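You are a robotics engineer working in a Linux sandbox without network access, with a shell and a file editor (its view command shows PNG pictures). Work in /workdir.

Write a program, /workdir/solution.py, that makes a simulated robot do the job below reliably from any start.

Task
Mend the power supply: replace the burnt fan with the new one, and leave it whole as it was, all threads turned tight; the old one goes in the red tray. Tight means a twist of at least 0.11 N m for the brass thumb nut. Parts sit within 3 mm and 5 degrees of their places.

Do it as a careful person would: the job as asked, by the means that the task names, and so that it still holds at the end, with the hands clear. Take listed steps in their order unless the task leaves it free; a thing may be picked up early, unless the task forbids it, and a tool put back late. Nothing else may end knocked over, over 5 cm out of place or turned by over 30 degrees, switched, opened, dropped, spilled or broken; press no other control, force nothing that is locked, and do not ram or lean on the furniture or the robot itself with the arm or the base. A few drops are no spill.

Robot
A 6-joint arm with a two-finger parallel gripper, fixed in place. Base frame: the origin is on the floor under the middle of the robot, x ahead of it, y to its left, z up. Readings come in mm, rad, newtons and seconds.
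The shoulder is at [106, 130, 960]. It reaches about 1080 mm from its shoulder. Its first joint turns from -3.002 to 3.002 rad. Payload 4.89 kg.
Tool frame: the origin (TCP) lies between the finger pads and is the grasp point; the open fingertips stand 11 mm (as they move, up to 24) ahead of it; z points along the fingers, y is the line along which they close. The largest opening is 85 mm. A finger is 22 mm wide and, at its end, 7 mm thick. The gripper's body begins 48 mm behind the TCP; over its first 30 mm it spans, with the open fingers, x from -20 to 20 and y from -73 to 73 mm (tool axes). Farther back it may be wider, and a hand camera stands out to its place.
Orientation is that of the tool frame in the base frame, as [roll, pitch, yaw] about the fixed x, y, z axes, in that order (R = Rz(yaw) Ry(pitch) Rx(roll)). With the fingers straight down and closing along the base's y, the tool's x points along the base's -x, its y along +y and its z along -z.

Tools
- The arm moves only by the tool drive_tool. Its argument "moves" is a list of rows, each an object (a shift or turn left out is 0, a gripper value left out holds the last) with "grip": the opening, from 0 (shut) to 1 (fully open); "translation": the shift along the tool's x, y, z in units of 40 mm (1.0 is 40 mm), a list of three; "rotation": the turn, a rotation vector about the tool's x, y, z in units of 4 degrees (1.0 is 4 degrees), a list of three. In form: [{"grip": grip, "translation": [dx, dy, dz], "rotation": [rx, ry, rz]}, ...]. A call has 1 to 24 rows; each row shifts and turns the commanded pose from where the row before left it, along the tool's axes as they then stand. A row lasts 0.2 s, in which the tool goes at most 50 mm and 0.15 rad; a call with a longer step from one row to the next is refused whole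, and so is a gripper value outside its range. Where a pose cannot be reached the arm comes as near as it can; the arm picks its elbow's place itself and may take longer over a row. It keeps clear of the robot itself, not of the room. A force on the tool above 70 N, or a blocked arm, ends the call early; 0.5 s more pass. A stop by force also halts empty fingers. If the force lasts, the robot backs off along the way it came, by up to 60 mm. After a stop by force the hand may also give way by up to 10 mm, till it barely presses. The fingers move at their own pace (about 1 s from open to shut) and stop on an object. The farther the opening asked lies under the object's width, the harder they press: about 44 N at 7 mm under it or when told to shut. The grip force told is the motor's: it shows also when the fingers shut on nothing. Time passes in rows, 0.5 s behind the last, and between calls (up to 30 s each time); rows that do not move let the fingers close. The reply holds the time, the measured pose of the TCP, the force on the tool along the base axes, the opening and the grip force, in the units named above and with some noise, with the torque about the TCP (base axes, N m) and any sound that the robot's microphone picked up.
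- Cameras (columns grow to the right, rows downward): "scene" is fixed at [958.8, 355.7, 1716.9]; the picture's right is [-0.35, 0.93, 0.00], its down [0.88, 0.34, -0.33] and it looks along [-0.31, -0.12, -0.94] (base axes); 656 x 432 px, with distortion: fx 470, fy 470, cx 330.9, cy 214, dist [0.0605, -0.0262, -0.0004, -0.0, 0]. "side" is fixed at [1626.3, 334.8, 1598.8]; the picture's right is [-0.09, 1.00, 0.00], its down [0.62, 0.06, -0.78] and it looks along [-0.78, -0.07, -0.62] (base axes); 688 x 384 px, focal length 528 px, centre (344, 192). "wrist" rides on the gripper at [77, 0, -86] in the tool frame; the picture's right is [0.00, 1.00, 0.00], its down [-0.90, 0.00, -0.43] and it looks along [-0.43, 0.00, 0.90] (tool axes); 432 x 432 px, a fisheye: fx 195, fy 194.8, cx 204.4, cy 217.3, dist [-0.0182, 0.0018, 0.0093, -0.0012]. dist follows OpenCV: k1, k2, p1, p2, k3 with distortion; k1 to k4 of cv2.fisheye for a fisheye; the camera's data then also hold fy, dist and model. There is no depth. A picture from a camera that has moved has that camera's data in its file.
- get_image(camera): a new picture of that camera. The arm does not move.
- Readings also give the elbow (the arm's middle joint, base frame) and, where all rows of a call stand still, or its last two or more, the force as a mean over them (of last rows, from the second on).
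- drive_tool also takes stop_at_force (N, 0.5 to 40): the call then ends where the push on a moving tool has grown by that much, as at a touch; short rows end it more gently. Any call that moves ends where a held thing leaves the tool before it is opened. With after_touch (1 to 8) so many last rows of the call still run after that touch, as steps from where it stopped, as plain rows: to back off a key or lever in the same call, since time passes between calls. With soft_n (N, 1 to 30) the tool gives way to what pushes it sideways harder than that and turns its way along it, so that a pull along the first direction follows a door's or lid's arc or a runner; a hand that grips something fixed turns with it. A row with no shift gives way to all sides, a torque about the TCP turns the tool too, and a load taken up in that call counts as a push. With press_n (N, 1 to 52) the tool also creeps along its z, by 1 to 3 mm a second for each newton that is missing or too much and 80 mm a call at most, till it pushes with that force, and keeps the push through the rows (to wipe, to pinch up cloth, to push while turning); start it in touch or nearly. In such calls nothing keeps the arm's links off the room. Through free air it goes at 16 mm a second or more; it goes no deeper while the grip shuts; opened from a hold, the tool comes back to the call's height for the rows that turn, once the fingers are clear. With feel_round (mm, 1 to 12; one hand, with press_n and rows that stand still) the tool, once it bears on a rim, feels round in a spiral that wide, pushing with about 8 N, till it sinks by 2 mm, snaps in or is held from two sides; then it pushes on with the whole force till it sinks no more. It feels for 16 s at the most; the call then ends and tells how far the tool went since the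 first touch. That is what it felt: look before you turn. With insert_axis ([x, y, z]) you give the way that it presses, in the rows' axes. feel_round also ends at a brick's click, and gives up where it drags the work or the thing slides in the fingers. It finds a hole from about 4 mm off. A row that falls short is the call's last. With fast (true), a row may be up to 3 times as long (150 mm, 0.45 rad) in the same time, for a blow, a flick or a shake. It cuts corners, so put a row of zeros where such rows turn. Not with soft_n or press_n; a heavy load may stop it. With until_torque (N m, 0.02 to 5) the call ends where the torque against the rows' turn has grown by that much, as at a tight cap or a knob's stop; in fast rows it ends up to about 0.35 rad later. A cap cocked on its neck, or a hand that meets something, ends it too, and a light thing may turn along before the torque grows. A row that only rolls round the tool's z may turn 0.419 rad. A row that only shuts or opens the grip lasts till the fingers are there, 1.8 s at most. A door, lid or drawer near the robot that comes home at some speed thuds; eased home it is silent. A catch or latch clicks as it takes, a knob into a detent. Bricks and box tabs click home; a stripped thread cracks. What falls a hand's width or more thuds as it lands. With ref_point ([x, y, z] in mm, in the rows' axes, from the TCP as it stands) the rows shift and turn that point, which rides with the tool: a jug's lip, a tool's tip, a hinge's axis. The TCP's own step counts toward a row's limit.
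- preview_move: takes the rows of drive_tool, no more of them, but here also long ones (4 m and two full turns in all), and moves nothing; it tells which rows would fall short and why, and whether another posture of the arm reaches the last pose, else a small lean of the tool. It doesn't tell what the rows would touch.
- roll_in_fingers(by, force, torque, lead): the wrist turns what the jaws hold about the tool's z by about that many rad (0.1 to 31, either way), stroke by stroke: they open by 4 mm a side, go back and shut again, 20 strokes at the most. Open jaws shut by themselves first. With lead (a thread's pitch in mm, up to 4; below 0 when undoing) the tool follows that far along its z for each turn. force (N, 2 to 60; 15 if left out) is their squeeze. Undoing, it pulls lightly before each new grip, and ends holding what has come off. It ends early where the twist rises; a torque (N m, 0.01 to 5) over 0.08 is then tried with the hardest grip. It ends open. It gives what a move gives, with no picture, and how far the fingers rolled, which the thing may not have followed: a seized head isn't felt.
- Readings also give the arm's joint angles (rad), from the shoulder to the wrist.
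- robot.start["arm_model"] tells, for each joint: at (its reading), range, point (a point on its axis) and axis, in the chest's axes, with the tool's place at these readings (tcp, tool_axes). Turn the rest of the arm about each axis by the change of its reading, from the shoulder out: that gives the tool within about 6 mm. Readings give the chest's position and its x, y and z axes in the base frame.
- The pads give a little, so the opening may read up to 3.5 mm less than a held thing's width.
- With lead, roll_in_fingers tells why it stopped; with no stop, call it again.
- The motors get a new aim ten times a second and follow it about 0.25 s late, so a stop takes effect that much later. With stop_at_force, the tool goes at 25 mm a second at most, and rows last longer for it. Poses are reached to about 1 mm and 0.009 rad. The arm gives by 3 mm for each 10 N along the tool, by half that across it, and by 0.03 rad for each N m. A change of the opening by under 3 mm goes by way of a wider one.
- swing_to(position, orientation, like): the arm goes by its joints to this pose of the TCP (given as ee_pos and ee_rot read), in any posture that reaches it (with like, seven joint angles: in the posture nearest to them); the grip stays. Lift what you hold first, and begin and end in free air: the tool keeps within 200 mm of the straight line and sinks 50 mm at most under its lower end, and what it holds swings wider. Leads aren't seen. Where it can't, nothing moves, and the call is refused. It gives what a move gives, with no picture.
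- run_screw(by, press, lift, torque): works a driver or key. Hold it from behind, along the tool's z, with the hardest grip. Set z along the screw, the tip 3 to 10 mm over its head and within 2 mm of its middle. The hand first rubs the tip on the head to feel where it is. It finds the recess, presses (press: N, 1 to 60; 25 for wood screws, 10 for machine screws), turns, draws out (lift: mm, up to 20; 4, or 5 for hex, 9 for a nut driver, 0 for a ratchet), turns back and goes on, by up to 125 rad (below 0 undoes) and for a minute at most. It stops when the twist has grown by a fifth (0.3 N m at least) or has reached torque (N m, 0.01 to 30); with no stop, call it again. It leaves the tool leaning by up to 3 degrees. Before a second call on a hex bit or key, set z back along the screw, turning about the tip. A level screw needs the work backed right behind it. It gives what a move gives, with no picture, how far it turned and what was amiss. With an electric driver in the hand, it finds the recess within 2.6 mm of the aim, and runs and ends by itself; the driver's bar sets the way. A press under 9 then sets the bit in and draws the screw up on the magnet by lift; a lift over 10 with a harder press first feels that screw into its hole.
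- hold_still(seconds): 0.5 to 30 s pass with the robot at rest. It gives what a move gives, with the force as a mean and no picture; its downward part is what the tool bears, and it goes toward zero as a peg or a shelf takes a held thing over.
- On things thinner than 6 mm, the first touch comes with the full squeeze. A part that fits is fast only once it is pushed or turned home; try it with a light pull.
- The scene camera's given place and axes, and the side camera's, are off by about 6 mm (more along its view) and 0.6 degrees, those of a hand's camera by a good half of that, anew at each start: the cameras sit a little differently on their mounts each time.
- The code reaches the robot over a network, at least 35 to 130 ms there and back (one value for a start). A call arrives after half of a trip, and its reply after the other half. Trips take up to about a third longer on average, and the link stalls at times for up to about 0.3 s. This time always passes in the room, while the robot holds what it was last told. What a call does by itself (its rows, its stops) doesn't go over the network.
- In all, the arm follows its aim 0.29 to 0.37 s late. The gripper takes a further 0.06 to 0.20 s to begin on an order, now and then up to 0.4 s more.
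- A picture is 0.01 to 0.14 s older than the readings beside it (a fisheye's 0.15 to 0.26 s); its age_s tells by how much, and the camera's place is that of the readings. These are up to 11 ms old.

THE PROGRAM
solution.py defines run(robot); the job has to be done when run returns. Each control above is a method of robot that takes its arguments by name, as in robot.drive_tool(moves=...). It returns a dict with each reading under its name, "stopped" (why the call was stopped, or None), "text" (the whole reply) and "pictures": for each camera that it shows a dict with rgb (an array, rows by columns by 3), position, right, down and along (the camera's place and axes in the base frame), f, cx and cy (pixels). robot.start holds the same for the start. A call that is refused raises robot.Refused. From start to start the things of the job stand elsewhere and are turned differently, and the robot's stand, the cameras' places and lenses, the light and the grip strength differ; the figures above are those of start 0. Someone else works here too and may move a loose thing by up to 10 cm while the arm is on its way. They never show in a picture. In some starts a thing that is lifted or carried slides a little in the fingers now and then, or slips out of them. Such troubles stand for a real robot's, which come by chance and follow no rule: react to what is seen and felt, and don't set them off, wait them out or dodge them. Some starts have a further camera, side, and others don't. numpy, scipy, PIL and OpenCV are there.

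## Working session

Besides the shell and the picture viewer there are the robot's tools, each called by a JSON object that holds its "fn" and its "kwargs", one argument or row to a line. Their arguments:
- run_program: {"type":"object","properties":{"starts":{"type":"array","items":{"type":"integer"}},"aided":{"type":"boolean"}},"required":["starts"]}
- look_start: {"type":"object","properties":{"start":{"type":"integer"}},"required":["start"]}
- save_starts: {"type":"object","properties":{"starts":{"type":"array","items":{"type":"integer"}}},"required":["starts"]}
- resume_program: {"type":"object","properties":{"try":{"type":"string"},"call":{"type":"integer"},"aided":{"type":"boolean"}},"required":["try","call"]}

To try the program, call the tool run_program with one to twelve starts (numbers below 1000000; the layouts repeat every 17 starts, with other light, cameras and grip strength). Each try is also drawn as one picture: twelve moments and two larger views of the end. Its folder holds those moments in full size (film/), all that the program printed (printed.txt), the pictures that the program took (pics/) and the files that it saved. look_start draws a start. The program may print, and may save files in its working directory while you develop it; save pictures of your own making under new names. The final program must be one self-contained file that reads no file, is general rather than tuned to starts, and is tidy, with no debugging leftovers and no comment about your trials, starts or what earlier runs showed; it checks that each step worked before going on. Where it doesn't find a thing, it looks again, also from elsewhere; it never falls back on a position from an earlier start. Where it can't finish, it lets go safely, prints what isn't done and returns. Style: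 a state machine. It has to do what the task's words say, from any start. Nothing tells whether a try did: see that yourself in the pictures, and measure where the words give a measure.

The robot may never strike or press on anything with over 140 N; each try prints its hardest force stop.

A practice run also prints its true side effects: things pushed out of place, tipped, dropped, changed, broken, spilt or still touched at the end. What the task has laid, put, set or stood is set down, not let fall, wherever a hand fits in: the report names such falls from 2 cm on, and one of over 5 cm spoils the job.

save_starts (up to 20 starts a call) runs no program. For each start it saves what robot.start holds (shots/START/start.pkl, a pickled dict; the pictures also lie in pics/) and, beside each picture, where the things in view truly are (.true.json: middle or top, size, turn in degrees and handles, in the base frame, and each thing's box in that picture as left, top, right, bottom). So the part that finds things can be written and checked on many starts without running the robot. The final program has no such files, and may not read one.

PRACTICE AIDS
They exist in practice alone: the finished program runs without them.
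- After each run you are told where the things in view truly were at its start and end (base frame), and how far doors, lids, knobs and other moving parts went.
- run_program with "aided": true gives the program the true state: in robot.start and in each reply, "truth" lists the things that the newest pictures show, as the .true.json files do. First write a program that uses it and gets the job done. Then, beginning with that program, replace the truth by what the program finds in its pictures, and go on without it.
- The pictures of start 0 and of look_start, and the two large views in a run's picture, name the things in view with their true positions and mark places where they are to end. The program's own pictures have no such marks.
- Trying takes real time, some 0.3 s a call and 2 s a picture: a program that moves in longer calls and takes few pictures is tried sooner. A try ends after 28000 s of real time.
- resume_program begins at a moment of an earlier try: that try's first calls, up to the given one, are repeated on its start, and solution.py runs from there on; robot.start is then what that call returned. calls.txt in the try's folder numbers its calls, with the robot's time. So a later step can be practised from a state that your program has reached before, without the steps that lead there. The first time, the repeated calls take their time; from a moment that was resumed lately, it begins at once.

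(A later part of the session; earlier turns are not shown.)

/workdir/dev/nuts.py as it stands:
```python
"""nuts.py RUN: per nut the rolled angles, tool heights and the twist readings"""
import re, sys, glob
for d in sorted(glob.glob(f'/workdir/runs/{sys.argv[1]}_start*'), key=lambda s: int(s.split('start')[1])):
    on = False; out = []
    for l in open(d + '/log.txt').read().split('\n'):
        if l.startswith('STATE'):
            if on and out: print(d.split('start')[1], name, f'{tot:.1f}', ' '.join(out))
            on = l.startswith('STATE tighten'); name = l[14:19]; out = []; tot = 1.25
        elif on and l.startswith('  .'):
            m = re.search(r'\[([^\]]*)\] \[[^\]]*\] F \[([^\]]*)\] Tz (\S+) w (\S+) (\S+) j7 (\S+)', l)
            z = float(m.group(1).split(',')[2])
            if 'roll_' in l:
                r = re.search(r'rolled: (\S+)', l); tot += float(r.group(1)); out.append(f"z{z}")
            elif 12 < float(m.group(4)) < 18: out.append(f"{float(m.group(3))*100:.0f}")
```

```bash
cd /workdir && cat dev/p3_arm.py dev/p4_bench.py
```

```text
# ---------------------------------------------------------------- the arm

WRIST_HEIGHT = 242.0    # from the TCP back to the wrist's axes
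BUMP = 8.0              # N; more than this on a free way means that something was met


class Setback(Exception):
    """A step did not work; it may be tried again after a new look."""


class Slipped(Setback):
    """What was held has left the fingers."""


def finger_reach(opening):
    """How far the fingertips stand ahead of the TCP at this opening."""
    return np.interp(opening, (0, 24, 38, 50, 60, 72, 85), (24.1, 23.9, 22.7, 20.8, 18.9, 15.6, 11.0))


class Arm:
    """The robot's controls in terms of poses in the base frame."""

    def __init__(self, robot):
        self.robot, self.reading = robot, robot.start
        self.model = robot.start["arm_model"]
        self.chest = Pose(robot.start["chest position"], np.array(robot.start["chest axes"]).T)
        self.mount = self.tool.inverse() @ given_camera(robot.start["pictures"]["wrist"])
        self.calibrated = False

    @property
    def tool(self):
        return Pose(self.reading["ee_pos"], Rotation.from_euler("xyz", self.reading["ee_rot"]).as_matrix())

    @property
    def width(self):
        return self.reading["width"]

    @property
    def roll(self):
        return self.reading["joint angles"][-1]

    def call(self, control, **arguments):
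        """Runs a control and gives why it stopped early, or an empty string."""
        try:
            self.reading = getattr(self.robot, control)(**arguments)
        except self.robot.Refused as refusal:
            raise Setback(f"{control} was refused: {refusal}") from refusal
        stopped = self.reading["stopped"] or ""
        if "left the tool" in stopped:
            raise Slipped("the part slipped out of the fingers")
        if "passed its limit" in stopped or "blocked" in stopped:
            raise Setback("the arm met something")
        return stopped

    def drive(self, rows, **options):
        for first in range(0, len(rows), 24):
            stopped = self.call("drive_tool", moves=rows[first:first + 24], **options)
            if stopped:
                return stopped
        return ""

    @staticmethod
    def row(shift=np.zeros(3), rotation=np.zeros(3)):
        return {"translation": (np.asarray(shift) / 40).tolist(), "rotation": (np.degrees(rotation) / 4).tolist()}

    def forward(self, angles):
        pose = Pose(self.model["tcp"], np.array(self.model["tool_axes"]).T)
        for angle, zero, point, axis in reversed(list(zip(angles, *(self.model[k] for k in ("at", "point", "axis"))))):
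            R = turn((angle - zero) * np.array(axis))
            pose = Pose(R @ (pose.p - point) + point, R @ pose.R)
        return self.chest @ pose

    def posture(self, target):
        """The joint angles that come nearest to target, with the elbow a little bent and the wrist within range."""
        angles, swing = np.array(self.reading["joint angles"]), self.swing(target)
        angles[0] += swing
        angles[-1] = wrap(angles[-1] + swing + lean_and_roll(self.tool.R, target.R)[1])
        low, high = (np.array(self.model["range"]) + (0.12, -0.12)).T
        low[3] += 0.12
        moving = high > low

        def errors(values):
            angles[moving] = values
            pose = self.forward(angles)
            return np.r_[pose.p - target.p, 300 * turn_between(pose.R, target.R)]

        start = np.clip(angles, low + 0.01, high - 0.01)[moving]
        angles[moving] = least_squares(errors, start, bounds=(low[moving], high[moving]), max_nfev=40).x
        return angles

    def reaches(self, target):
        pose = self.forward(self.posture(target))
        return np.linalg.norm(pose.p - target.p) < 1 and np.linalg.norm(turn_between(pose.R, target.R)) < 0.003

    def within_reach(self, target):
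        """The target, leaned outward as far as the arm needs to get there."""
        bearing = self.bearing(target.p)
        for lean in np.arange(0, 0.65, 0.05):
            leaned = Pose(target.p, turn(lean * np.array([np.sin(bearing), -np.cos(bearing), 0])) @ target.R)
            if self.reaches(leaned):
                return leaned
        raise Setback("the place is out of reach")

    def can_reach(self, point):
        return 350 < np.linalg.norm((point - self.chest.at(self.model["point"][0]))[:2]) < 1030

    def bearing(self, point):
        """The direction from the arm's first axis to a point."""
        x, y, _ = point - self.chest.at(self.model["point"][0])
        return np.arctan2(y, x)

    def swing(self, target):
        """About how far the first joint turns on the way to target."""
        return wrap(self.bearing(target.p) - self.bearing(self.tool.p))

    def move(self, target, stride=25.0, **options):
        """Goes straight to target, stride mm a row, rolling the way that the wrist's range allows."""
        start = self.tool
        lean, roll = lean_and_roll(start.R, target.R)
        allowed = self.posture(target)[-1] - self.roll - self.swing(target)
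        roll = allowed + wrap(roll - allowed)
        count = int(np.ceil(max(np.linalg.norm(target.p - start.p) / stride,
                                np.hypot(roll, np.linalg.norm(lean)) / 0.13, 1)))
        path = [Pose(start.p + share * (target.p - start.p), turn(share * lean) @ start.R @ turn(share * roll * UP))
                for share in np.linspace(0, 1, count + 1)]
        return self.drive([self.row(a.local(b.p), turn_between(a.R, b.R)) for a, b in zip(path, path[1:])], **options)

    def approach(self, target, stride=5.0):
        """Goes slowly to target, where nothing should be in the way."""
        if self.move(target, stride, stop_at_force=BUMP):
            raise Setback("something was in the way")

    def shift(self, step, stride, **options):
        """Shifts the commanded pose by a step in base axes, so that its small offsets are kept."""
        count = max(1, int(np.ceil(np.linalg.norm(step) / stride)))
        return self.drive([self.row(step @ self.tool.R / count)] * count, **options)

    def twist(self, angle):
        """Turns the hand about its own axis; above 0 is the way that tightens."""
        count = int(np.ceil(abs(angle) / 0.25))
        self.drive([self.row(rotation=angle / count * UP) for _ in range(count)])

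    def wind_back(self, angle):
        """Turns the hand back, if need be, so that the wrist has room for a twist by angle."""
        self.twist(min(0.0, self.model["range"][-1][1] - 0.2 - angle - self.roll))

    def lower(self, depth, stride=1.0, force=3.0):
        """Sinks by depth at the most, and tells whether something was touched on the way."""
        return bool(self.shift(-depth * UP, stride, stop_at_force=force))

    def bear(self, force, give):
        """Creeps down till the hand presses with that force; for a force below 0, up till it pulls.

        Tells whether it came to that before the hand had gone by give.
        """
        start, step = self.tool.p[2], 0.0
        for _ in range(24):
            self.drive([self.row(step * UP)] + [self.row()] * 3)
            if self.reading["mean force"][2] / force > 1:
                return True
            if abs(self.tool.p[2] - start) > give:
                break
            step = 0.8 * np.sign(force)
        return False

    def settle(self, target, point, within=0.3):
        """Brings a point of the tool frame exactly under or over its place at target.

        The big joints move in coarse steps, so the last millimetre is made by leaning the wrist.
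        """
        for attempt in range(14):
            if np.linalg.norm(self.reading["ft_force"]) > BUMP:
                raise Setback("the hand bears on something")
            tool = self.tool
            miss, twist = target.at(point) - tool.at(point), turn_between(tool.R, target.R)
            aside = np.linalg.norm(miss[:2])
            if aside > 1.3 or abs(miss[2]) > 1.2 or np.linalg.norm(twist[:2]) > 0.016:
                self.drive([self.row(0.8 * (target.p - tool.p) @ tool.R, 0.8 * twist)])
            elif aside > within + 0.02 * attempt or abs(twist[2]) > 0.005:
                x, y, _ = 0.8 * miss @ tool.R
                lever = WRIST_HEIGHT + point[2]
                rotation = np.array([-y / lever, x / lever, 0.7 * twist[2]])
                self.drive([self.row(np.cross(rotation, WRIST_HEIGHT * UP), rotation)])
            else:
                return

    def grip(self, opening):
        self.drive([{"grip": min(opening / 85, 1.0)}])

    def look(self):
        self.drive([self.row()])
        tool = self.tool
        return View(self.robot.get_image(camera="wrist")["pictures"]["wrist"], tool @ self.mount, tool)

    def overview(self):
        picture = self.robot.get_image(camera="scene")["pictures"]["scene"]
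        return View(picture, given_camera(picture))


# ---------------------------------------------------------------- the things on the bench

BENCH_GUESS = 750.0     # for the first look only; the height is measured from then on
STUD_HEIGHT = 35.0      # over the lid
CLEAR_HEIGHT = 80.0     # of the TCP over the lid, where the hand and what it holds pass over everything
FAR_LOOK = 150.0        # of the TCP over the lid, for a look round
SEAT_ON_LID = Pose.level((34.5, 0.0, 0.0), 0.0)


# The steps from lying flat to lying propped up on something: lifted, and tilted about a level axis.
PROPPED = [(0, 0, lift, tilt * np.cos(way), tilt * np.sin(way), 0) for lift in (0, 6, 12, 18)
           for tilt, count in ((0, 1), (0.22, 6), (0.45, 12)) for way in np.arange(count) * 2 * np.pi / count]


class Side:
    """A side of a thing: its outlines from near and from afar, its tints, and its quarter turns from the top."""

    def __init__(self, face, shape, tints=(0, np.inf), quarters=0):
        self.face, self.shape, self.tints, self.quarters = face, shape, tints, quarters


BLUE, BLUISH, NOT_BLUE, BRASS = (1.3, np.inf), (1.1, np.inf), (0, 1.3), (0, 0.75)
OLD_FAN_SIDES = [Side(OLD_FAN_FACE, OLD_FAN_FACE, NOT_BLUE)]
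NEW_FAN_SIDES = [Side(NEW_FAN_FACE, NEW_FAN_SHAPE, BLUE), Side(NEW_FAN_EDGE, NEW_FAN_EDGE, NOT_BLUE, 1),
                 Side(NEW_FAN_BACK, NEW_FAN_BACK_SHAPE, NOT_BLUE, 2)]
GUARD_SIDES = [Side(GUARD_FACE, GUARD_SHAPE, BLUISH), Side(GUARD_BACK, None, BLUISH, 2)]
NUT_SIDES = [Side(NUT_FACE, NUT_FACE, BRASS)]


class Thing:
    """Something to be found: its size, the sides that it is known by (the top first), and its top's pose."""

    def __init__(self, name, size, sides):
        self.name, self.sides, self.face = name, sides, sides[0].face
        self.length, self.width, self.height = size
        self.top = None
        self.known = False      # whether it lies at top, or was only last seen there

    def extra_height(self, side):
        """How much taller it stands with that side up."""
        return side.quarters % 2 * (self.width - self.height)

    def top_from(self, side, pose):
        """The top's pose when that side is at this pose."""
        extra = self.extra_height(side)
        return pose.pitched(side.quarters * QUARTER, (self.height + extra) / 2) @ Pose.level(-extra / 2 * UP, 0.0)


class Part(Thing):
    """A thing of the supply: how deep it is gripped, where its top belongs, and where it may wait."""

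    def __init__(self, name, size, sides, bite, home=None, spot=None):
        super().__init__(name, size, sides)
        self.bite, self.home, self.spot = bite, home, spot
        self.is_nut = sides is NUT_SIDES

    @property
    def lowest(self):
        """The height of its lowest corner."""
        corners = product((-self.width / 2, self.width / 2), (-self.width / 2, self.width / 2), (0, -self.height))
        return self.top.at(list(corners))[:, 2].min()


def inside(box, points):
    """How far points lie inside the ground plan of a box; below 0 outside."""
    top, half_x, half_y = box
    return np.min((half_x, half_y) - np.abs(top.local(points)[..., :2]), axis=-1)


class Bench:
    """Where the things are, and the ways to find them."""

    def __init__(self, arm):
        self.arm, self.vantage = arm, arm.tool
        self.supply = Thing("power supply", (150, 100, 48), [Side(LID_EDGE, LID_EDGE)])
        self.tray = Thing("red tray", (100, 110, 22), [Side(TRAY_RIM, TRAY_RIM)])
        self.old_fan = Part("burnt fan", (50, 50, 20), OLD_FAN_SIDES, 15, (0, 0, 20))
        self.new_fan = Part("new fan", (50, 50, 20), NEW_FAN_SIDES, 15, (0, 0, 20), (-85, 0, 28))
        self.guard = Part("fan guard", (50, 50, 8), GUARD_SIDES, 6.5, (0, 0, 28), (-83, 0, 8))
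        self.nuts = [Part(f"{name} thumb nut", (15, 15, 12), NUT_SIDES, 8.5) for name in ("outer", "inner")]
        self.parts = [self.old_fan, self.new_fan, self.guard, *self.nuts]
        self.stack = [self.old_fan, self.guard, *self.nuts]     # what is on the studs, from the lid up

    @property
    def seat(self):
        return self.supply.top @ SEAT_ON_LID

    @property
    def level(self):
        return self.supply.top.p[2] - self.supply.height if self.supply.top else BENCH_GUESS

    def over_lid(self, height):
        return self.level + self.supply.height + height

    def on_supply(self, point):
        """The pose, square to the supply, at a point of the supply's frame."""
        return self.seat @ Pose.level(point, 0.0)

    def is_over(self, thing, point, margin=0.0):
        return thing.known and inside((thing.top, thing.length / 2, thing.width / 2), point) > -margin

    def boxes(self, but):
        """What stands on the bench, as the poses and half sizes of upright boxes' tops."""
        boxes = [(thing.top, thing.length / 2, thing.width / 2)
                 for thing in (self.supply, *self.parts) if thing.known and thing is not but]
        boxes += [(self.on_supply((*nut.home[:2], STUD_HEIGHT)), 2, 2) for nut in self.nuts
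                  if nut.home and but not in self.stack]
        if self.tray.known:
            for x, y in AXES:
                wall = self.tray.top @ Pose.level((47 * x, 52 * y, 0), 0.0)
                boxes.append((wall, 3 if x else 50, 3 if y else 55))
        return boxes

    def room(self, points, part):
        """How far points keep from what stands beside a part, up to 3 mm; 0 if they touch what it lies on."""
        rooms = [3.0 * (points[:, 2].min() > self.level + 0.5)]
        for box in self.boxes(part):
            room = np.maximum(-inside(box, points), points[:, 2] - box[0].p[2]).min()
            rooms.append(room if box[0].p[2] > part.lowest + 1 else 3.0 * (room > 0.5))
        return min(rooms)

    def note(self, thing, top):
        """Records where a thing lies. What lies on the supply goes along with it."""
        if thing is self.supply:
            for part in self.parts:
                if part.known and self.is_over(thing, part.top.p):
                    part.top = top @ thing.top.inverse() @ part.top
        thing.top, thing.known = top, True

    # ---- moving about

    def rise(self):
        height = self.over_lid(CLEAR_HEIGHT) - self.arm.tool.p[2]
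        if height > 2 and self.arm.shift(height * UP, 5, stop_at_force=BUMP):
            raise Setback("the hand was held back on its way up")

    def travel(self, target):
        """Goes up, across and gently down to target."""
        self.rise()
        height = max(self.over_lid(CLEAR_HEIGHT), target.p[2], min(self.arm.tool.p[2], self.over_lid(FAR_LOOK)))
        above = self.arm.within_reach(Pose((*target.p[:2], height), target.R))
        self.arm.move(above)
        if gap(self.arm.tool, above) > 10 or np.linalg.norm(turn_between(self.arm.tool.R, above.R)) > 0.1:
            raise Setback("the arm did not get there")
        if height > target.p[2] + 2:
            self.arm.approach(target)

    def good_yaw(self, point):
        """The hand's yaw for work at a point: with the camera towards the label, or towards the robot."""
        return np.pi + (self.seat.yaw if self.is_over(self.supply, point) else self.arm.bearing(point))

    def look_down(self, point, height=CLEAR_HEIGHT, aside=0.0):
        """Looks at a point from straight above if the arm reaches so far; what is held does not hide it then."""
        arm = self.arm
        yaw = arm.bearing(point) + np.pi + aside if aside else self.good_yaw(point)
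        tool_above = Pose.downward((*point[:2], self.over_lid(height)), yaw)
        camera_above = tool_above @ Pose.level((-arm.mount.p[0], 0, 0), 0.0)
        self.travel(camera_above if arm.reaches(camera_above) else arm.within_reach(tool_above))
        return arm.look()

    def overview(self, aside=0.0):
        """The scene camera's view, with the arm out of the way, and the point in its middle."""
        swung = Pose.level((0, 0, 0), aside / 3) @ self.vantage
        if np.linalg.norm(swung.p - self.arm.tool.p) > 10:
            self.travel(swung)
        view = self.arm.overview()
        along = view.camera.R[:, 2]
        return view, view.camera.p + along * (self.level - view.camera.p[2]) / along[2]

    # ---- finding

    def supports(self, thing):
        """The boxes that a thing may have come to lie on."""
        bench = (Pose.level((0, 0, self.level), 0.0), np.inf, np.inf)
        return [bench] + [box for box in self.boxes(thing) if thing in self.parts and min(box[1:]) > 20]

    def may_be(self, view, thing, side, pose):
        """Whether a match has the side's tint, and is not in line with another part of the thing's kind."""
        ray = pose.p - view.camera.p
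        for other in self.parts if thing in self.parts else ():
            if other is not thing and other.known and other.height == thing.height:
                if np.linalg.norm(pose.p + ray * (other.top.p[2] - pose.p[2]) / ray[2] - other.top.p) < 9:
                    return False
        return side.tints[0] <= view.tint(pose, 4) < side.tints[1]

    def sightings(self, thing, view, middle, reach=700):
        """Where a wide view shows what may be the thing, as poses that its top would have if it stood upright."""
        found, supports = [], self.supports(thing)
        for support, side in product(supports, [side for side in thing.sides if side.shape]):
            height, extra = support[0].p[2], thing.extra_height(side)
            guess = Pose.level((*middle[:2], height + thing.height + extra), thing.top.yaw if thing.top else 0.0)
            for score, pose in search(view, side.shape, guess, reach, 4):
                under = max(box[0].p[2] for box in supports if inside(box, pose.p) > 0)
                if score > side.shape.least and under == height and self.may_be(view, thing, side, pose):
                    found.append((score - 0.1 * bool(side.quarters), pose.raised(-extra)))
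        return [top for _, top in best_first(found) if self.arm.can_reach(top.p)][:3]

    def guesses(self, thing, aside):
        """Where it is known to stand, then what is seen round there, then round what the scene camera shows."""
        def seen_round(rough):
            return self.sightings(thing, self.look_down(rough.p, FAR_LOOK, aside), rough.p, 200)

        if thing.known:
            yield thing.top
        if thing.top:
            yield from seen_round(thing.top)
        for top in self.sightings(thing, *self.overview(aside)):
            yield from seen_round(top)

    def find(self, thing):
        """Looks at a thing from above, and for it if it is not there. Gives the view that showed it."""
        for aside in (0.0, 1.2, -1.2):
            for guess in self.guesses(thing, aside):
                view = self.look_down(guess.p, FAR_LOOK if thing is self.supply else CLEAR_HEIGHT, aside)
                astray = guess is not thing.top and thing in self.parts and not thing.is_nut
                if (self.recognise_astray if astray else self.recognise)(view, thing, guess, 30):
                    return view
        raise Setback(f"the {thing.name} was not found")

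    def recognise(self, view, thing, guess, reach):
        """Notes a thing that stands upright within reach of a guess, and tells whether it does."""
        freedoms = LEVEL if self.arm.calibrated else LEVEL_ANY_HEIGHT
        top = match(view, thing.face, [guess], reach, freedoms, partial(self.may_be, view, thing, thing.sides[0]))
        if top:
            self.note(thing, top)
        return bool(top)

    def recognise_astray(self, view, part, guess, reach):
        """The same for a part that may have fallen, and lie propped up or on any side."""
        found = []
        for side in part.sides:
            flat = guess.raised(part.extra_height(side))
            for guesses, freedoms in (([flat], LEVEL), ([flat.nudged(step) for step in PROPPED], FREE)):
                pose = match(view, side.face, guesses, reach, freedoms, partial(self.may_be, view, part, side))
                if pose:
                    pose, share = fit(view, pose, side.face, freedoms)
                    doubt = 0.02 * len(freedoms) + 0.3 * (side.quarters == 1)
                    found.append((share - doubt, part.top_from(side, pose)))
        if not found:
            return False
        top = best_first(found)[0][1]
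        if abs(top.tilt - QUARTER) < 0.5 and self.look_down(top.at(150 * UP)).tint(top, 4) < BLUE[0]:
            top = top.pitched(np.pi, part.height / 2)   # it stands on edge, with its sticker on the other side
        self.note(part, top)
        return True

    def locate_seat(self):
        """Measures the seat by what lies on it. Gives the view, or None if that is not as it should be."""
        squares = [part for part in self.stack if not part.is_nut]
        face, height = (squares[-1].face, squares[-1].home[2]) if squares else (VENT_FACE, 0.0)
        for attempt, aside in enumerate((0.0, 0.0, 1.0, -1.0)):
            if attempt == 1:
                self.find(self.supply)
            view = self.look_down(self.seat.p, aside=aside)
            top = match(view, face, [self.seat.raised(height)], 40)
            if top and gap(top, self.seat) < 13 and abs(wrap(top.yaw - self.seat.yaw)) < 0.15:
                self.note(self.supply, top.raised(-height) @ SEAT_ON_LID.inverse())
                return view
        return None

    def locate_stack(self):
        if not self.locate_seat():
            raise Setback("the fan seat does not look as it should")
        for part in self.stack:
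            self.note(part, self.on_supply(part.home))
```

```bash
cd /workdir && cat dev/p5_hand.py
```

```text
# ---------------------------------------------------------------- handling the parts

SPARE_OPENING = 12.0    # how much wider than a part the fingers open
STROKE = 1.25           # how far a nut is turned in one grip, at its start and at its end
MOST_LEAN = 0.83        # of the hand when it takes a part or stands it down

# Angles about the closing line between the hand and a part; 0 is square on its top.
PITCHES = [0.0] + [sign * np.radians(angle) for angle in (9, 18, 27, 36, 45, 135, 150, 165, 180) for sign in (1, -1)]


def hand_points(opening):
    """Points of the tool frame on the outside of the fingers, their links and the camera."""
    points = [(77 + x, y, -86 + z) for x in (-20, 20) for y in (-20, 20) for z in (-20, 20)]
    for back, thickness, half_width in ((0, 7, 11), (12, 8, 11), (25, 9, 11), (40, 18, 14), (55, 31, 20)):
        points += [(x, side * (opening / 2 + y), finger_reach(opening) - back) for side in (1, -1)
                   for x in np.linspace(-half_width, half_width, 7) for y in (-SPARE_OPENING / 2, 0, thickness)]
    return np.array(points)


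def grasp_on(part, side, pitch, offset):
    """The tool's pose on a part with the camera to one of its sides, and the fingers as deep as its bite."""
    over_middle = np.sign(np.cos(pitch)) * (part.height / 2 - part.bite + 11 * abs(np.sin(pitch)))
    tips = Pose.downward((offset, 0, over_middle - part.height / 2), 0.0, pitch)
    return part.top @ Pose.level((0, 0, 0), side) @ tips @ Pose.level((0, 0, -finger_reach(part.width)), 0.0)


class Hand:
    """Takes, carries and fits one part at a time."""

    def __init__(self, arm, bench):
        self.arm, self.bench = arm, bench
        self.part = None    # what is held
        self.hold = None    # its top in the tool frame
        self.misses = []    # the hand's axes in the grasps that were tried in vain

    @property
    def foot(self):
        return self.hold.at((0, 0, -self.part.height))

    @property
    def pitch(self):
        return np.arctan2(-self.hold.R[0, 2], -self.hold.R[2, 2])

    def foot_height(self):
        return self.arm.tool.at(self.foot)[2] - self.bench.over_lid(0.0)

    def is_askew(self):
        """Whether the part is held so that it cannot be fitted."""
        return abs(self.pitch) > 0.1 or abs(self.hold.p[0]) > (1.2 if self.part.is_nut else 12)

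    def plan_grasp(self, part):
        """The best grasp: roomy, square, centred, with little roll of the wrist, and unlike those that failed."""
        arm, bench = self.arm, self.bench
        liked, points, options = bench.good_yaw(part.top.p), hand_points(part.width + SPARE_OPENING), []
        sides = np.arange(24) * np.pi / 12 if part.is_nut else np.arange(4) * QUARTER
        for side, pitch, offset in product(sides, [0.0] if part in bench.stack else PITCHES, (0, 3, -3, 6, -6)):
            grasp = grasp_on(part, side, pitch, offset)
            if np.pi - grasp.tilt < MOST_LEAN:
                room = bench.room(grasp.at(points), part)
                worth = 4 * room - abs(offset) - abs(wrap(grasp.yaw - liked)) - 40 * abs(pitch)
                for miss in self.misses:
                    _, same_line, same_way = np.diag(miss.T @ grasp.R)
                    worth -= 12 * (abs(same_line) > 0.9) + 6 * (same_way > 0.97)
                if room > 0:
                    options.append((worth, grasp))
        for _, grasp in best_first(options):
            if arm.reaches(grasp) and arm.reaches(grasp.raised(bench.over_lid(CLEAR_HEIGHT) - grasp.p[2])):
                self.misses.append(grasp.R)
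                return grasp
        raise Setback(f"the hand cannot get at the {part.name}")

    def grasp(self, part):
        """Looks where a part lies and shuts the fingers on it."""
        arm, bench = self.arm, self.bench
        if part in bench.stack:
            bench.locate_stack()
        elif not (part.known and part.top.tilt > 1):    # the hand itself has just stood it so
            bench.find(part)
        part.known = False
        grasp = self.plan_grasp(part)
        arm.grip(part.width + SPARE_OPENING)
        bench.travel(grasp.raised(3))
        arm.move(grasp)
        arm.settle(grasp, 15 * UP, 0.3 if part.is_nut else 0.8)
        arm.grip(0)
        if abs(arm.width - part.width) > 2.5:
            arm.grip(part.width + SPARE_OPENING)
            raise Setback(f"the fingers did not get the {part.name}")
        self.misses.clear()
        x, _, z = part.top.R[:, 2] @ grasp.R
        self.part = part
        self.hold = Pose.downward(arm.tool.local(part.top.p) * (1, 0, 1), 0.0).pitched(np.arctan2(x, -z), 0)

    def forget(self):
        """Records that the fingers are empty."""
        if self.part:
            self.part.top = Pose.level((self.arm.tool @ self.hold).p, self.arm.tool.yaw)
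        self.part = None

    def check(self):
        """Checks that the part is still held, and notes it if it has slid. Gives the view."""
        part, view = self.part, self.arm.look()
        if self.arm.width < part.width - 4:
            raise Slipped(f"the {part.name} is no longer in the fingers")
        reach, freedoms, blur = (0, HEIGHT, 2.0) if part.is_nut else (12, IN_FINGERS, 1.0)
        guesses = [(view.tool @ self.hold).raised(height) for height in np.arange(-part.bite, 6)]
        top = abs(self.pitch) < 0.3 and match(view, part.face, guesses, reach, freedoms, any_yaw=False)
        if top and np.linalg.norm(view.tool.local(top.p) - self.hold.p) > blur:
            self.hold = view.tool.inverse() @ top
        return view

    def lift(self):
        self.bench.rise()
        self.check()

    def tool_for(self, top):
        """The tool's pose that brings the part's top there, with the camera on that pose's -x side."""
        return top @ Pose.level((0, 0, 0), np.pi) @ self.hold.inverse()

    def stance(self, top):
        """The pose that the part can be stood down in, at the place of an upright one with its top there.

        A part that is held from behind is stood on its edge or on its back, to be taken anew.
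        """
        part = self.part
        quarters = np.sign(self.pitch) * np.ceil((abs(self.pitch) - MOST_LEAN) / QUARTER)
        return top.pitched(quarters * QUARTER, part.height / 2).raised(quarters % 2 * (part.width - part.height) / 2)

    def carry_over(self, top):
        """Carries the part over the place where its top is to be. Gives the view from there."""
        target = self.tool_for(top)
        target.p[2] = self.bench.over_lid(CLEAR_HEIGHT)
        self.bench.travel(self.arm.within_reach(target))
        return self.check()

    def set_down(self, top):
        """Stands the part, which is over that place, with its top there."""
        arm, part, square = self.arm, self.part, self.tool_for(top)
        target = arm.within_reach(square)
        target.p += top.p - target.at(self.hold.p)
        dip = 0.7 * part.width * np.linalg.norm(turn_between(square.R, target.R))
        arm.approach(target.raised(13 + dip))
        if not arm.lower(24 + dip):
            raise Setback(f"the {part.name} found nothing to stand on")
        self.release(top)

    def release(self, top):
        part = self.part
        self.arm.grip(part.width + SPARE_OPENING - 3)
        self.part = None
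        self.bench.note(part, top)
        self.bench.rise()

    def put_over_studs(self):
        """Lowers the part, which is over its home, till the studs are in its holes."""
        arm, part = self.arm, self.part
        home = self.bench.on_supply(part.home)
        target = self.tool_for(home.raised(STUD_HEIGHT + 2.5 + part.height - part.home[2]))
        arm.approach(target)
        arm.settle(target, self.foot)
        goes_on = self.catches_thread if part.is_nut else self.slides_on
        if not goes_on():
            arm.bear(2, 5)
            arm.drive([arm.row()] * 24, press_n=8, feel_round=3)
            if not goes_on():
                raise Setback(f"the {part.name} did not go on")

    def slides_on(self):
        """Lowers a fan or the guard, and tells whether it sinks past the tops of the studs."""
        self.arm.bear(6, self.foot_height() - STUD_HEIGHT + 5)
        return self.foot_height() < STUD_HEIGHT - 4

    def catches_thread(self):
        """Presses a nut on its stud, gives it a first turn, and tells whether it then stands a light pull."""
        arm = self.arm
        if not arm.bear(3, 9):
            return False
        arm.wind_back(STROKE)
        arm.twist(STROKE)
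        return arm.bear(-2, 1.8)

    def push_home(self):
        """Slides the part down the studs and lets go."""
        arm, part = self.arm, self.part

        def rest():
            return self.foot_height() + part.height - part.home[2]

        for force in (6, 12):
            arm.lower(rest() - 1, 1.5, force)
            if arm.bear(force, 6) and rest() < 1.5:
                break
        else:
            self.check()
            if abs(rest()) > 2.5:
                raise Setback(f"the {part.name} did not come home")
        self.release(self.bench.on_supply(part.home))

    def open_round(self, nut, lift):
        """Opens the fingers round a nut that stands lift over its home, with their tips clear of the guard."""
        arm = self.arm
        if arm.width < nut.width + 5:
            arm.grip(nut.width + 9)
        height = self.bench.over_lid(nut.home[2] + lift) + finger_reach(nut.width) - nut.bite + 1
        arm.shift((height - arm.tool.p[2]) * UP, 2.0)

    def try_nut(self, nut, aim):
        """Turns the nut between the open fingers on in small steps, up to a twist. Gives the twist it bore.

        The hand bears down meanwhile, so that the light supply does not turn along.
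        """
        arm, twists = self.arm, [0.0] * 3
        arm.wind_back(STROKE)
        arm.grip(0)
        if arm.width > nut.width - 3:
            arm.shift(-3 * UP, 1.0)
            while np.mean(twists[-3:]) < aim and len(twists) < 25:
                arm.twist(0.05)
                twists.append(arm.reading["wrist_torque"][2])
            arm.shift(3 * UP, 1.0)
        arm.grip(nut.width + SPARE_OPENING)
        twist = np.mean(twists[-3:])
        return twist if twist >= aim else np.mean(twists[-8:])
```

```bash
cd /workdir && cat dev/p6_job.py; python3 dev/nuts.py 029
```

```text
# ---------------------------------------------------------------- the job

PITCH = 0.7
THREAD_TURNS = 6.0                      # from where a nut catches to where it is down
SNUG, TWIST_AIM, TIGHT = 0.12, 0.17, 0.135   # N m: for running down, for the last turn, and the least that passes
TRIES = 10                              # for each state and part

# For the calibration: the hand's yaw from the robot's side, its lean, and its shift along y.
CALIBRATION_VIEWS = [(1.4, 0.0, 0), (1.4, 0.3, 25), (0.0, -0.2, -25), (0.0, 0.3, 0), (-1.4, 0.25, 25), (-1.4, 0.0, -20)]


class State(Enum):
    SURVEY = auto()
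    CALIBRATE = auto()
    CHOOSE = auto()
    UNSCREW = auto()
    PARK = auto()
    DISCARD = auto()
    FIT = auto()
    TIGHTEN = auto()
    INSPECT = auto()
    RECOVER = auto()
    REGRIP = auto()
    GIVE_UP = auto()
    DONE = auto()


class Job:
    """The state machine. Each state is a method that gives the next one, and may be entered anew."""

    def __init__(self, robot):
        self.arm = Arm(robot)
        self.bench = Bench(self.arm)
        self.hand = Hand(self.arm, self.bench)
        self.goal = [self.bench.new_fan, self.bench.guard, *self.bench.nuts]
        self.part = None            # the one being worked on
        self.parked = set()
        self.discarded = False
        self.turns = dict.fromkeys(self.bench.nuts, THREAD_TURNS)   # how far each nut is on
        self.twists = {}            # what the tight nuts have borne
        self.setbacks = Counter()

    def run(self):
        state = State.SURVEY
        while state is not State.DONE:
            try:
                state = getattr(self, state.name.lower())()
            except (Setback, ValueError) as setback:
                state = self.after(state, setback)

    def after(self, state, setback, then=State.RECOVER):
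        """Counts a setback and gives the next state."""
        print(f"{state.name}: {setback}")
        if isinstance(setback, Slipped):
            self.hand.forget()
        if state is State.GIVE_UP:
            return State.DONE
        self.setbacks[state, self.part] += 1
        return then if self.setbacks[state, self.part] < TRIES else State.GIVE_UP

    def survey(self):
        """Finds the supply, which end of it has the blue guard, and roughly the other things."""
        bench = self.bench
        view, middle = bench.overview()
        for thing in (bench.supply, bench.new_fan, bench.tray):
            for top in bench.sightings(thing, view, middle)[:1]:
                bench.note(thing, top)
        view = bench.find(bench.supply)
        ends = [bench.supply.top, bench.supply.top @ Pose.level((0, 0, 0), np.pi)]
        tints = [view.tint((end @ SEAT_ON_LID).raised(bench.guard.home[2]), 20) for end in ends]
        if max(tints) < 1.25 * min(tints):
            raise Setback("no fan guard was seen on the supply")
        bench.note(bench.supply, ends[np.argmax(tints)])
        return State.CALIBRATE

    def calibrate(self):
        """Measures how the hand camera sits, the supply's height, and which corners have the studs."""
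        arm, bench = self.arm, self.bench
        guard, views, poses = bench.on_supply(bench.guard.home), [], []
        for aside, lean, shift in CALIBRATION_VIEWS:
            target = Pose.downward(guard.p, arm.bearing(guard.p) + np.pi + aside, lean)
            arm.move(arm.within_reach(target @ Pose.level((0, shift, -60), 0.0)))
            view = arm.look()
            pose = match(view, GUARD_FACE, [guard.raised(height) for height in range(-15, 16, 3)], 20, LEVEL_ANY_HEIGHT)
            if pose:
                views.append(view)
                poses.append(pose)
        if len(views) < len(CALIBRATION_VIEWS) - 1:
            raise Setback("the fan guard was seen too seldom")
        mount, guard, miss = calibrate(views, poses, GUARD_FACE, arm.mount)
        if miss > 0.42:
            raise Setback("the views of the fan guard do not agree")
        arm.mount = mount
        bench.note(bench.supply, guard.raised(-bench.guard.home[2]) @ SEAT_ON_LID.inverse())
        for thing in (bench.new_fan, bench.tray):
            if thing.top:
                thing.top.p[2] = bench.level + thing.height
        view = bench.look_down(bench.seat.p)
        scores = [search(view, NUT_FACE, bench.on_supply((*corner, 40)), 2)[0][0] for corner in CORNERS]
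        side = 1 if scores[0] + scores[2] > scores[1] + scores[3] else -1
        for nut, end in zip(bench.nuts, (1, -1)):
            nut.home, nut.spot = (20 * end, 20 * end * side, 40), (-44, 22 * end * side, 12)
        arm.calibrated = True
        return State.CHOOSE

    def choose(self):
        """Takes the supply apart from the top down, then builds it up again."""
        bench, steps = self.bench, []
        if not self.arm.calibrated:
            return State.SURVEY
        for part in reversed(self.goal[1:]):
            if part not in self.parked:
                steps.append((State.UNSCREW if part.is_nut and part in bench.stack else State.PARK, part))
        if not self.discarded:
            steps.append((State.DISCARD, bench.old_fan))
        for part in self.goal:
            if part not in bench.stack:
                steps.append((State.FIT, part))
            elif part.is_nut and part not in self.twists:
                steps.append((State.TIGHTEN, part))
        state, self.part = steps[0] if steps else (State.INSPECT, None)
        return state

    # ---- taking apart

    def unscrew(self):
        """Undoes a nut; ends with it in the fingers."""
        nut = self.part
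        self.hand.grasp(nut)
        self.hand.forget()
        stopped = self.roll_nut(-3.0, force=45) or self.run_nut(-1)
        if "come off" not in stopped:
            raise Setback(f"the {nut.name} did not come off")
        self.bench.stack.remove(nut)
        self.hand.part = nut
        self.hand.lift()
        return State.CHOOSE

    def follow_nut(self):
        """Sets the open fingers to the height that the nut has on its thread."""
        self.hand.open_round(self.part, PITCH * np.clip(THREAD_TURNS - self.turns[self.part], 0, THREAD_TURNS))

    def roll_nut(self, by, **options):
        """Rolls the nut between the fingers along its thread. Gives why that stopped early."""
        bench, nut = self.bench, self.part
        self.follow_nut()
        stopped = self.arm.call("roll_in_fingers", by=by, lead=PITCH * np.sign(by), **options)
        self.turns[nut] += self.arm.reading["fingers rolled"] / (2 * np.pi)
        if "nothing" in stopped:
            bench.stack.remove(nut)
            bench.find(nut)
            if gap(nut.top, bench.on_supply(nut.home)) < 5:
                bench.stack.append(nut)
            raise Setback(f"the fingers lost the {nut.name}")
        return stopped

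    def run_nut(self, way, **options):
        """Rolls the nut down (1) or up (-1) till that stops. Gives why."""
        for _ in range(4):
            stopped = self.roll_nut(31.0 * way, **options)
            if stopped:
                return stopped
        raise Setback(f"the {self.part.name} turns without end")

    def take(self, part):
        """Gets a part into the fingers and lifts it clear."""
        if self.hand.part is not part:
            self.hand.grasp(part)
            if part in self.bench.stack:
                self.bench.stack.remove(part)
            self.hand.lift()

    def put_aside(self):
        """Stands the held part on its spot on the lid."""
        hand = self.hand
        top = hand.stance(self.bench.on_supply(hand.part.spot))
        hand.carry_over(top)
        hand.set_down(top)

    def park(self):
        """Stands a nut or the guard on the lid, to wait there."""
        bench, part = self.bench, self.part
        self.take(part)
        if abs(self.hand.pitch) > MOST_LEAN:
            return self.after(State.PARK, f"the {part.name} lay on its back", State.REGRIP)
        self.put_aside()
        bench.find(part)
        if gap(part.top, bench.on_supply(part.spot)) > 5 or part.top.tilt > 0.1:
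            raise Setback(f"the {part.name} does not stand where it was put")
        self.parked.add(part)
        return State.CHOOSE

    def discard(self):
        """Lays the burnt fan in the red tray."""
        bench, hand = self.bench, self.hand
        bench.find(bench.tray)
        self.take(bench.old_fan)
        if not bench.recognise(hand.carry_over(self.place_in_tray()), bench.tray, bench.tray.top, 110):
            raise Setback("the red tray has been moved")
        if gap(self.arm.tool, bench.tray.top) > 10:
            hand.carry_over(self.place_in_tray())
        hand.set_down(self.place_in_tray())
        self.check_tray()
        return State.CHOOSE

    def place_in_tray(self):
        tray = self.bench.tray.top
        return tray.raised(2.0).facing(self.arm.bearing(tray.p))

    def check_tray(self):
        bench = self.bench
        view = bench.find(bench.tray)
        self.discarded = bench.old_fan.known = bench.recognise(view, bench.old_fan, self.place_in_tray(), 25)
        if not self.discarded:
            raise Setback("the burnt fan is not in the red tray")

    # ---- building up

    def fit(self):
        """Puts the new fan, the guard or a nut on the studs."""
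        hand, bench, part = self.hand, self.bench, self.part
        bench.locate_stack()
        self.take(part)
        if hand.is_askew():
            return self.after(State.FIT, f"the {part.name} is held askew", State.REGRIP)
        hand.carry_over(bench.on_supply(part.home))
        hand.put_over_studs()
        if part.is_nut:
            bench.stack.append(part)
            self.turns[part] = STROKE / (2 * np.pi)
            return State.TIGHTEN
        hand.push_home()
        bench.stack.append(part)
        if not bench.locate_seat():
            bench.stack.remove(part)
            raise Setback(f"the {part.name} does not sit on its place")
        return State.CHOOSE

    def tighten(self):
        """Runs a nut down and tries it with the hardest grip."""
        nut = self.part
        if self.hand.part is not nut:
            self.hand.grasp(nut)
        self.hand.forget()
        self.run_nut(1, torque=SNUG)
        self.follow_nut()
        twist = self.hand.try_nut(nut, TWIST_AIM)
        self.bench.locate_stack()
        if twist < TIGHT:
            raise Setback(f"the {nut.name} bore only {twist:.2f} N m")
        if self.turns[nut] < THREAD_TURNS - 0.5:
            return self.after(State.TIGHTEN, f"the {nut.name} jammed before it was down", State.UNSCREW)
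        self.twists[nut] = twist
        return State.CHOOSE

    def inspect(self):
        """Looks over the finished work, and takes the hand away."""
        self.check_tray()
        self.bench.locate_stack()
        self.withdraw()
        print("Done; the nuts bore " + " and ".join(f"{twist:.2f}" for twist in self.twists.values()) + " N m.")
        return State.DONE

    # ---- after a setback

    def withdraw(self):
        self.bench.rise()
        self.arm.shift((FAR_LOOK - CLEAR_HEIGHT) * UP, 20)

    def recover(self):
        """Gets the hand clear. What is held stays in it, but a part that would not go on is taken anew at times."""
        if not self.hand.part:
            self.arm.grip(max(self.arm.width, 15 + SPARE_OPENING))
            self.bench.rise()
            return State.CHOOSE
        self.hand.lift()
        if self.hand.part.spot:
            self.bench.locate_stack()
        return State.REGRIP if self.setbacks[State.FIT, self.part] % 3 == 2 else State.CHOOSE

    def regrip(self):
        """Puts down what is held, so that it is taken anew."""
        self.put_aside()
        return State.CHOOSE

    def give_up(self):
        """Says what is not done, sets down what is held, and takes the hand away."""
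        bench, hand = self.bench, self.hand
        missing = [] if self.discarded else ["the burnt fan is not in the red tray"]
        for part in self.goal:
            if part not in bench.stack:
                missing.append(f"the {part.name} is not fitted")
            elif part.is_nut and part not in self.twists:
                missing.append(f"the {part.name} is not known to be tight")
        print("Not done: " + "; ".join(missing or ["the last check"]) + ".")
        if hand.part and hand.part.spot:
            with suppress(Setback):
                self.put_aside()
        if hand.part:
            self.arm.lower(self.arm.tool.p[2] - bench.level, 2.0)
        self.arm.grip(max(self.arm.width, hand.part.width if hand.part else 15) + SPARE_OPENING)
        self.withdraw()
        return State.DONE


def run(robot):
    Job(robot).run()
40 outer 37.8 z857.8 z854.7 z855.3 2 6 18 14 15 17 21 7
40 inner 37.8 z857.4 z855.4 z855.0 0 -3 11 10 12 18 16 16 15 18 20 7
41 outer 37.8 z858.2 z855.1 z855.2 4 3 14 16 16 20 4
41 inner 37.8 z856.9 z855.5 z854.4 4 0 12 11 15 13 16 21 17 -1
42 outer 37.7 z858.6 z855.6 z855.3 -1 4 16 15 18 16 18 7
42 inner 37.7 z859.5 z853.9 z853.9 2 7 14 12 16 16 15 25 8
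43 outer 37.9 z856.6 z855.1 z854.5 0 8 17 21 21 8
43 inner 37.7 z858.3 z855.5 z854.1 -2 5 16 16 17 18 7
44 outer 38.0 z857.5 z856.9 z853.9 3 6 13 19 22 9
44 inner 37.5 z857.3 z855.0 z853.8 3 8 17 11 16 17 19 3
45 outer 37.5 z856.1 z854.2 z854.0 3 4 8 10 13 12 20 22 3
45 inner 37.5 z857.6 z853.9 z853.9 -3 4 10 11 13 8 15 16 19 12 13 14 11 9 1 7 14 19 17 19 10
46 outer 37.8 z859.7 z856.8 z856.1 1 -1 16 12 17 21 23 3
46 inner 37.8 z858.9 z855.5 z855.4 4 0 12 14 17 19 18 6
47 outer 37.6 z858.7 z855.9 z854.2 -5 2 16 16 14 17 22 9
47 inner 37.6 z858.4 z854.5 z853.7 9 4 12 16 17 17 20 5
48 outer 37.9 z860.0 z854.8 z855.5 -3 3 18 12 17 20 26 5
48 inner 37.9 z860.6 z857.1 z854.8 5 6 14 13 16 20 16 10
49 outer 37.8 z858.0 z854.3 z854.0 9 4 16 18 17 5
49 inner 37.8 z857.0 z853.8 z854.6 -3 6 18 24 17 7
50 outer 37.8 z858.5 z856.0 z855.6 2 7 13 14 16 18 14 22 10
50 inner 37.8 z857.5 z855.6 z855.1 4 4 14 18 19 8
51 outer 37.8 z859.7 z855.9 z854.4 -3 9 14 10 17 13 18 16 19 9
51 inner 37.8 z856.7 z854.5 z855.7 4 0 13 10 22 16 17 8
```

```bash
cd /workdir && ls runs/029_start49 runs/029_start49/film; cat runs/029_start49/printed.txt; cat runs/029_start44/printed.txt; cat dev/cut.sh; cat dev/dbg2.py; cat dev/rep.sh
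```

```text
runs/029_start49:
calls.txt
film
film.png
log.txt
pics
printed.txt
shots.pkl
solution.py
states.pkl

runs/029_start49/film:
00_0s.png
01_20s.png
02_40s.png
03_67s.png
04_241s.png
05_292s.png
06_490s.png
07_575s.png
08_674s.png
09_843s.png
10_1008s.png
11_1200s.png
DISCARD: the red tray has been moved
Done; the nuts bore 0.17 and 0.20 N m.
FIT: the hand bears on something
Done; the nuts bore 0.18 and 0.17 N m.
#!/bin/sh
# cut.sh run pattern before after [nth] : log excerpt round the nth match
f=/workdir/runs/$1/log.txt; n=$(grep -nE "$2" $f | sed -n "${5:-1}p" | cut -d: -f1)
sed -n "$((n-$3)),$((n+$4))p" $f | sed -E "s/\('(${HIDE:-burnt})'[^)]*\),? ?//g; s/\.0([],])/\1/g; s/stopped in row/row/; s/the force on the tool changed by as much as was asked/touch/; s/'stop_at_force': /F/; s/ \{\}//" | cut -c1-${W:-190}


import pickle, traceback
np.set_printoptions(precision=2, suppress=True, linewidth=200)
_LOG = open('log.txt', 'w'); _N = [0]
def log(*a): print(*a, file=_LOG, flush=True)
_call = Arm.call
def _logged(self, control, **arguments):
    try: return _call(self, control, **arguments)
    finally:
        r = self.reading
        log('  .', r['time'], control[:5], len(arguments.get('moves', [])), {k: v for k, v in arguments.items() if k != 'moves'}, r['ee_pos'], r['ee_rot'], 'F', r['ft_force'], 'Tz', r['wrist_torque'][2], 'w', r['width'], r['grasp_force'], 'j7', r['joint angles'][-1], (r['stopped'] or '').split('; the comm')[0][:200], ' | '.join(l for l in r['text'].split('\n') if not l.startswith(('time', 'ee_', 'ft_', 'wrist_t', 'width', 'grasp_f', 'joint', 'elbow', 'chest', 'stopped', 'mean force'))))
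Arm.call = _logged
def _look(self):
    self.drive([self.row()])
    tool = self.tool
    rep = self.robot.get_image(camera='wrist')
    self.truth = rep.get('truth', [])
    view = View(rep['pictures']['wrist'], tool @ self.mount, tool)
    log('  # shot', _N[0], [(t['name'][:5], t['centre'], t['yaw'], t['tilt']) for t in self.truth if 'centre' in t and any(n in t['name'] for n in ('fan', 'thumb', 'power sup'))]); _N[0] += 1
    pickle.dump((self.reading['time'], rep['pictures']['wrist'], (tool.p, tool.R), (self.mount.p, self.mount.R), self.truth, self.width), open('shots.pkl', 'ab'))
    return view
Arm.look = _look
_NAMES = {id(v): k for k, v in list(globals().items()) if isinstance(v, Outline)}
_search, _fit, _calibrate = search, fit, calibrate
def search(view, outline, guess, reach, count=1, any_yaw=True):
    r = _search(view, outline, guess, reach, count, any_yaw)
    if _QUIET[0]: _QUIET[1].extend(r)
    else: log('    search', _NAMES[id(outline)], reach, [(round(float(a), 2), p.p.round(0).tolist()) for a, p in r])
    return r
_QUIET = [False, []]; _match = match
def match(view, outline, guess, reach, *a, **k):
    _QUIET[:] = True, []
    try: r = _match(view, outline, guess, reach, *a, **k)
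    finally: _QUIET[0] = False
    log('    match', _NAMES[id(outline)], reach, [(round(float(a), 2), p.p.round(0).tolist()) for a, p in best_first(_QUIET[1])[:2]], 'OK' if r else 'NONE', 'tint %.2f' % view.tint(best_first(_QUIET[1])[0][1], 4))
    return r
def fit(view, pose, outline, freedoms=LEVEL):
    p, q = _fit(view, pose, outline, freedoms)
    log('    fit', _NAMES[id(outline)], freedoms, p.p, round(np.degrees(p.yaw), 1), 'tilt', round(np.degrees(p.tilt), 1), 'share', round(q, 2), 'tool', view.tool.local(p.p) if view.tool else ''); return p, q
def calibrate(views, poses, outline, mount):
    r = _calibrate(views, poses, outline, mount)
    log('CALIB', len(views), mount.local(r[0].p), np.degrees(turn_between(mount.R, r[0].R)), r[1].p, round(r[2], 3)); return r
def _wrap_state(name):
    f = getattr(Job, name)
    def g(self):
        log('STATE', name, self.part and self.part.name, self.arm.reading['time'])
        try: return f(self)
        except Exception as e:
            log('SETBACK', name, self.part and self.part.name, self.arm.reading['time'], repr(e), [l.name for l in traceback.extract_tb(e.__traceback__)][1:]); raise
        finally: pickle.dump({k: v for k, v in _snapshot(self).items()}, open('states.pkl', 'ab'))
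    setattr(Job, name, g)
def _snapshot(job):
    b = job.bench; P = lambda p: p and (p.p, p.R)
    return dict(time=job.arm.reading['time'], model=job.arm.model, mount=P(job.arm.mount), vantage=P(b.vantage), things={t.name: (P(t.top), t.known, getattr(t, 'home', None), getattr(t, 'spot', None)) for t in (b.supply, b.tray, *b.parts)}, stack=[p.name for p in b.stack], part=job.part and job.part.name, discarded=job.discarded, parked=[p.name for p in job.parked], twists={k.name: v for k, v in job.twists.items()}, turns={k.name: v for k, v in job.turns.items()}, held=job.hand.part and job.hand.part.name, hold=P(job.hand.hold))
for _s in State:
    if _s is not State.DONE: _wrap_state(_s.name.lower())
#!/bin/sh
# rep.sh run-number: short report of each start
cd /workdir; for d in $(ls -d runs/$1_start* | sort -t t -k3 -n); do echo "== $d: $(grep -E '^CALIB' $d/log.txt | cut -c1-110) | $(tail -1 $d/printed.txt | cut -c1-150)"; grep -E "^SETBACK" $d/log.txt | cut -c9-200; done
```

```bash
cd /workdir && cat dev/t2.py dev/t26.py dev/t27.py | head -120
```

```text
import pickle, time
exec(open('dev/p1_head.py').read()+open('dev/p2_vision.py').read())
np.set_printoptions(precision=2,suppress=True,linewidth=200)
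def draw(v,p,o,h=30,ch=None):
    u=np.arange(-h,h,h/200); X,Y=np.meshgrid(u,-u)
    im=v.colours(p.at(np.dstack([X,Y,0*X])))
    im=im[:,:,::-1] if ch is None else np.dstack([im@o.channel]*3)
    im=np.clip(im*250/np.percentile(im,99),0,255).astype(np.uint8).copy()
    rays,cl=trace(v,p,o,0.6*o.reach)
    eye,d=p.local(v.camera.p),rays@v.camera.R.T@p.R
    hits=eye-d*((eye[2]-o.points[:,2:])/d[:,2:])
    for q,hh,c in zip(o.points,hits,cl):
        cv2.circle(im,(int((q[0]+h)*200/h),int((h-q[1])*200/h)),1,(0,255,0),-1)
        if c>0.3: cv2.circle(im,(int((hh[0]+h)*200/h),int((h-hh[1])*200/h)),1,(0,0,255),-1)
    e=np.sum((hits-o.points)*o.normals,1)
    print('swell',np.array([np.median(e[(o.groups==g)&(cl>0.3)]) for g in np.unique(o.groups)]),'clear',np.array([np.mean(cl[o.groups==g]>0.3) for g in np.unique(o.groups)]))
    return im

NOM=Pose([77,0,-86],Rotation.from_matrix(np.array([[0,1,0],[-0.9032,0,-0.4293],[-0.4293,0,0.9032]]).T).as_matrix())
def toolof(l): return Pose(l['ee_pos'],Rotation.from_euler('xyz',l['ee_rot']).as_matrix())
def mk(e,mount): return View(e[1]['pictures']['wrist'],toolof(e[2])@mount,toolof(e[2]))
def shots(run):
    f=open(f'runs/{run}/shots.pkl','rb'); out=[]
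    while True:
        try: t,pic,tool,mount,truth,w=pickle.load(f)
        except EOFError: return out
        v=View(pic,Pose(*tool)@Pose(*mount),Pose(*tool)); v.t,v.truth,v.w=t,truth,w; out.append(v)
def grid(ims,cols,name='v/a.png',scale=1):
    ims=list(ims)
    while len(ims)%cols: ims.append(ims[0]*0)
    cv2.imwrite(name,cv2.resize(np.vstack([np.hstack(ims[r:r+cols]) for r in range(0,len(ims),cols)]),None,fx=scale,fy=scale,interpolation=cv2.INTER_AREA if scale<1 else cv2.INTER_CUBIC))
def raw(v,label=''):
    im=v.data['rgb'][:,:,::-1].copy(); cv2.putText(im,f'{label} t{v.t:.0f}',(4,14),0,0.5,(0,255,255),1); return im
import warnings; warnings.simplefilter('ignore')
exec(open('dev/t2.py').read())
import json,glob
from PIL import Image
def scene(path):
    d=json.load(open(path[:-4]+'.json')); d['rgb']=np.array(Image.open(path).convert('RGB'))
    return View(d,given_camera(d))
def mid(v):
    a=v.camera.R[:,2]; return v.camera.p+a*(750-v.camera.p[2])/a[2]
def rank(v,o,z,true=None,middle=None,reach=700):
    m=mid(v) if middle is None else middle
    hits=search(v,o,Pose.level((m[0],m[1],z),0),reach,5)
    t=[round(float(s),2) for s,p in hits if true is not None and np.linalg.norm(p.p[:2]-true[:2])<25]
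    f=[(round(float(s),2),round(float(v.tint(p,4)),1)) for s,p in hits if true is None or np.linalg.norm(p.p[:2]-true[:2])>=25][:2]
    return t,f
exec(open('dev/t26.py').read())
exec(open('dev/p3_arm.py').read()+open('dev/p4_bench.py').read())
_fit=fit
def fit(view,pose,o,fr=LEVEL):
    p,q=_fit(view,pose,o,fr); LOGF.append((NAMES[id(o)],len(fr),round(q,2))); return p,q
NAMES={id(v):k for k,v in list(globals().items()) if isinstance(v,Outline)}; LOGF=[]
class FA:
    calibrated=True; tool=None
def astray(v,name,xyz,yaw=0.3):
    b=Bench(FA()); part=getattr(b,name); b.look_down=lambda *a,**k: v; LOGF.clear(); t=time.time()
    ok=b.recognise_astray(v,part,Pose.level(xyz,yaw),30)
    print(name, ok and (part.top.at((0,0,-part.height/2)), round(np.degrees(part.top.tilt),1)), LOGF[1::2], round(time.time()-t,1))
```

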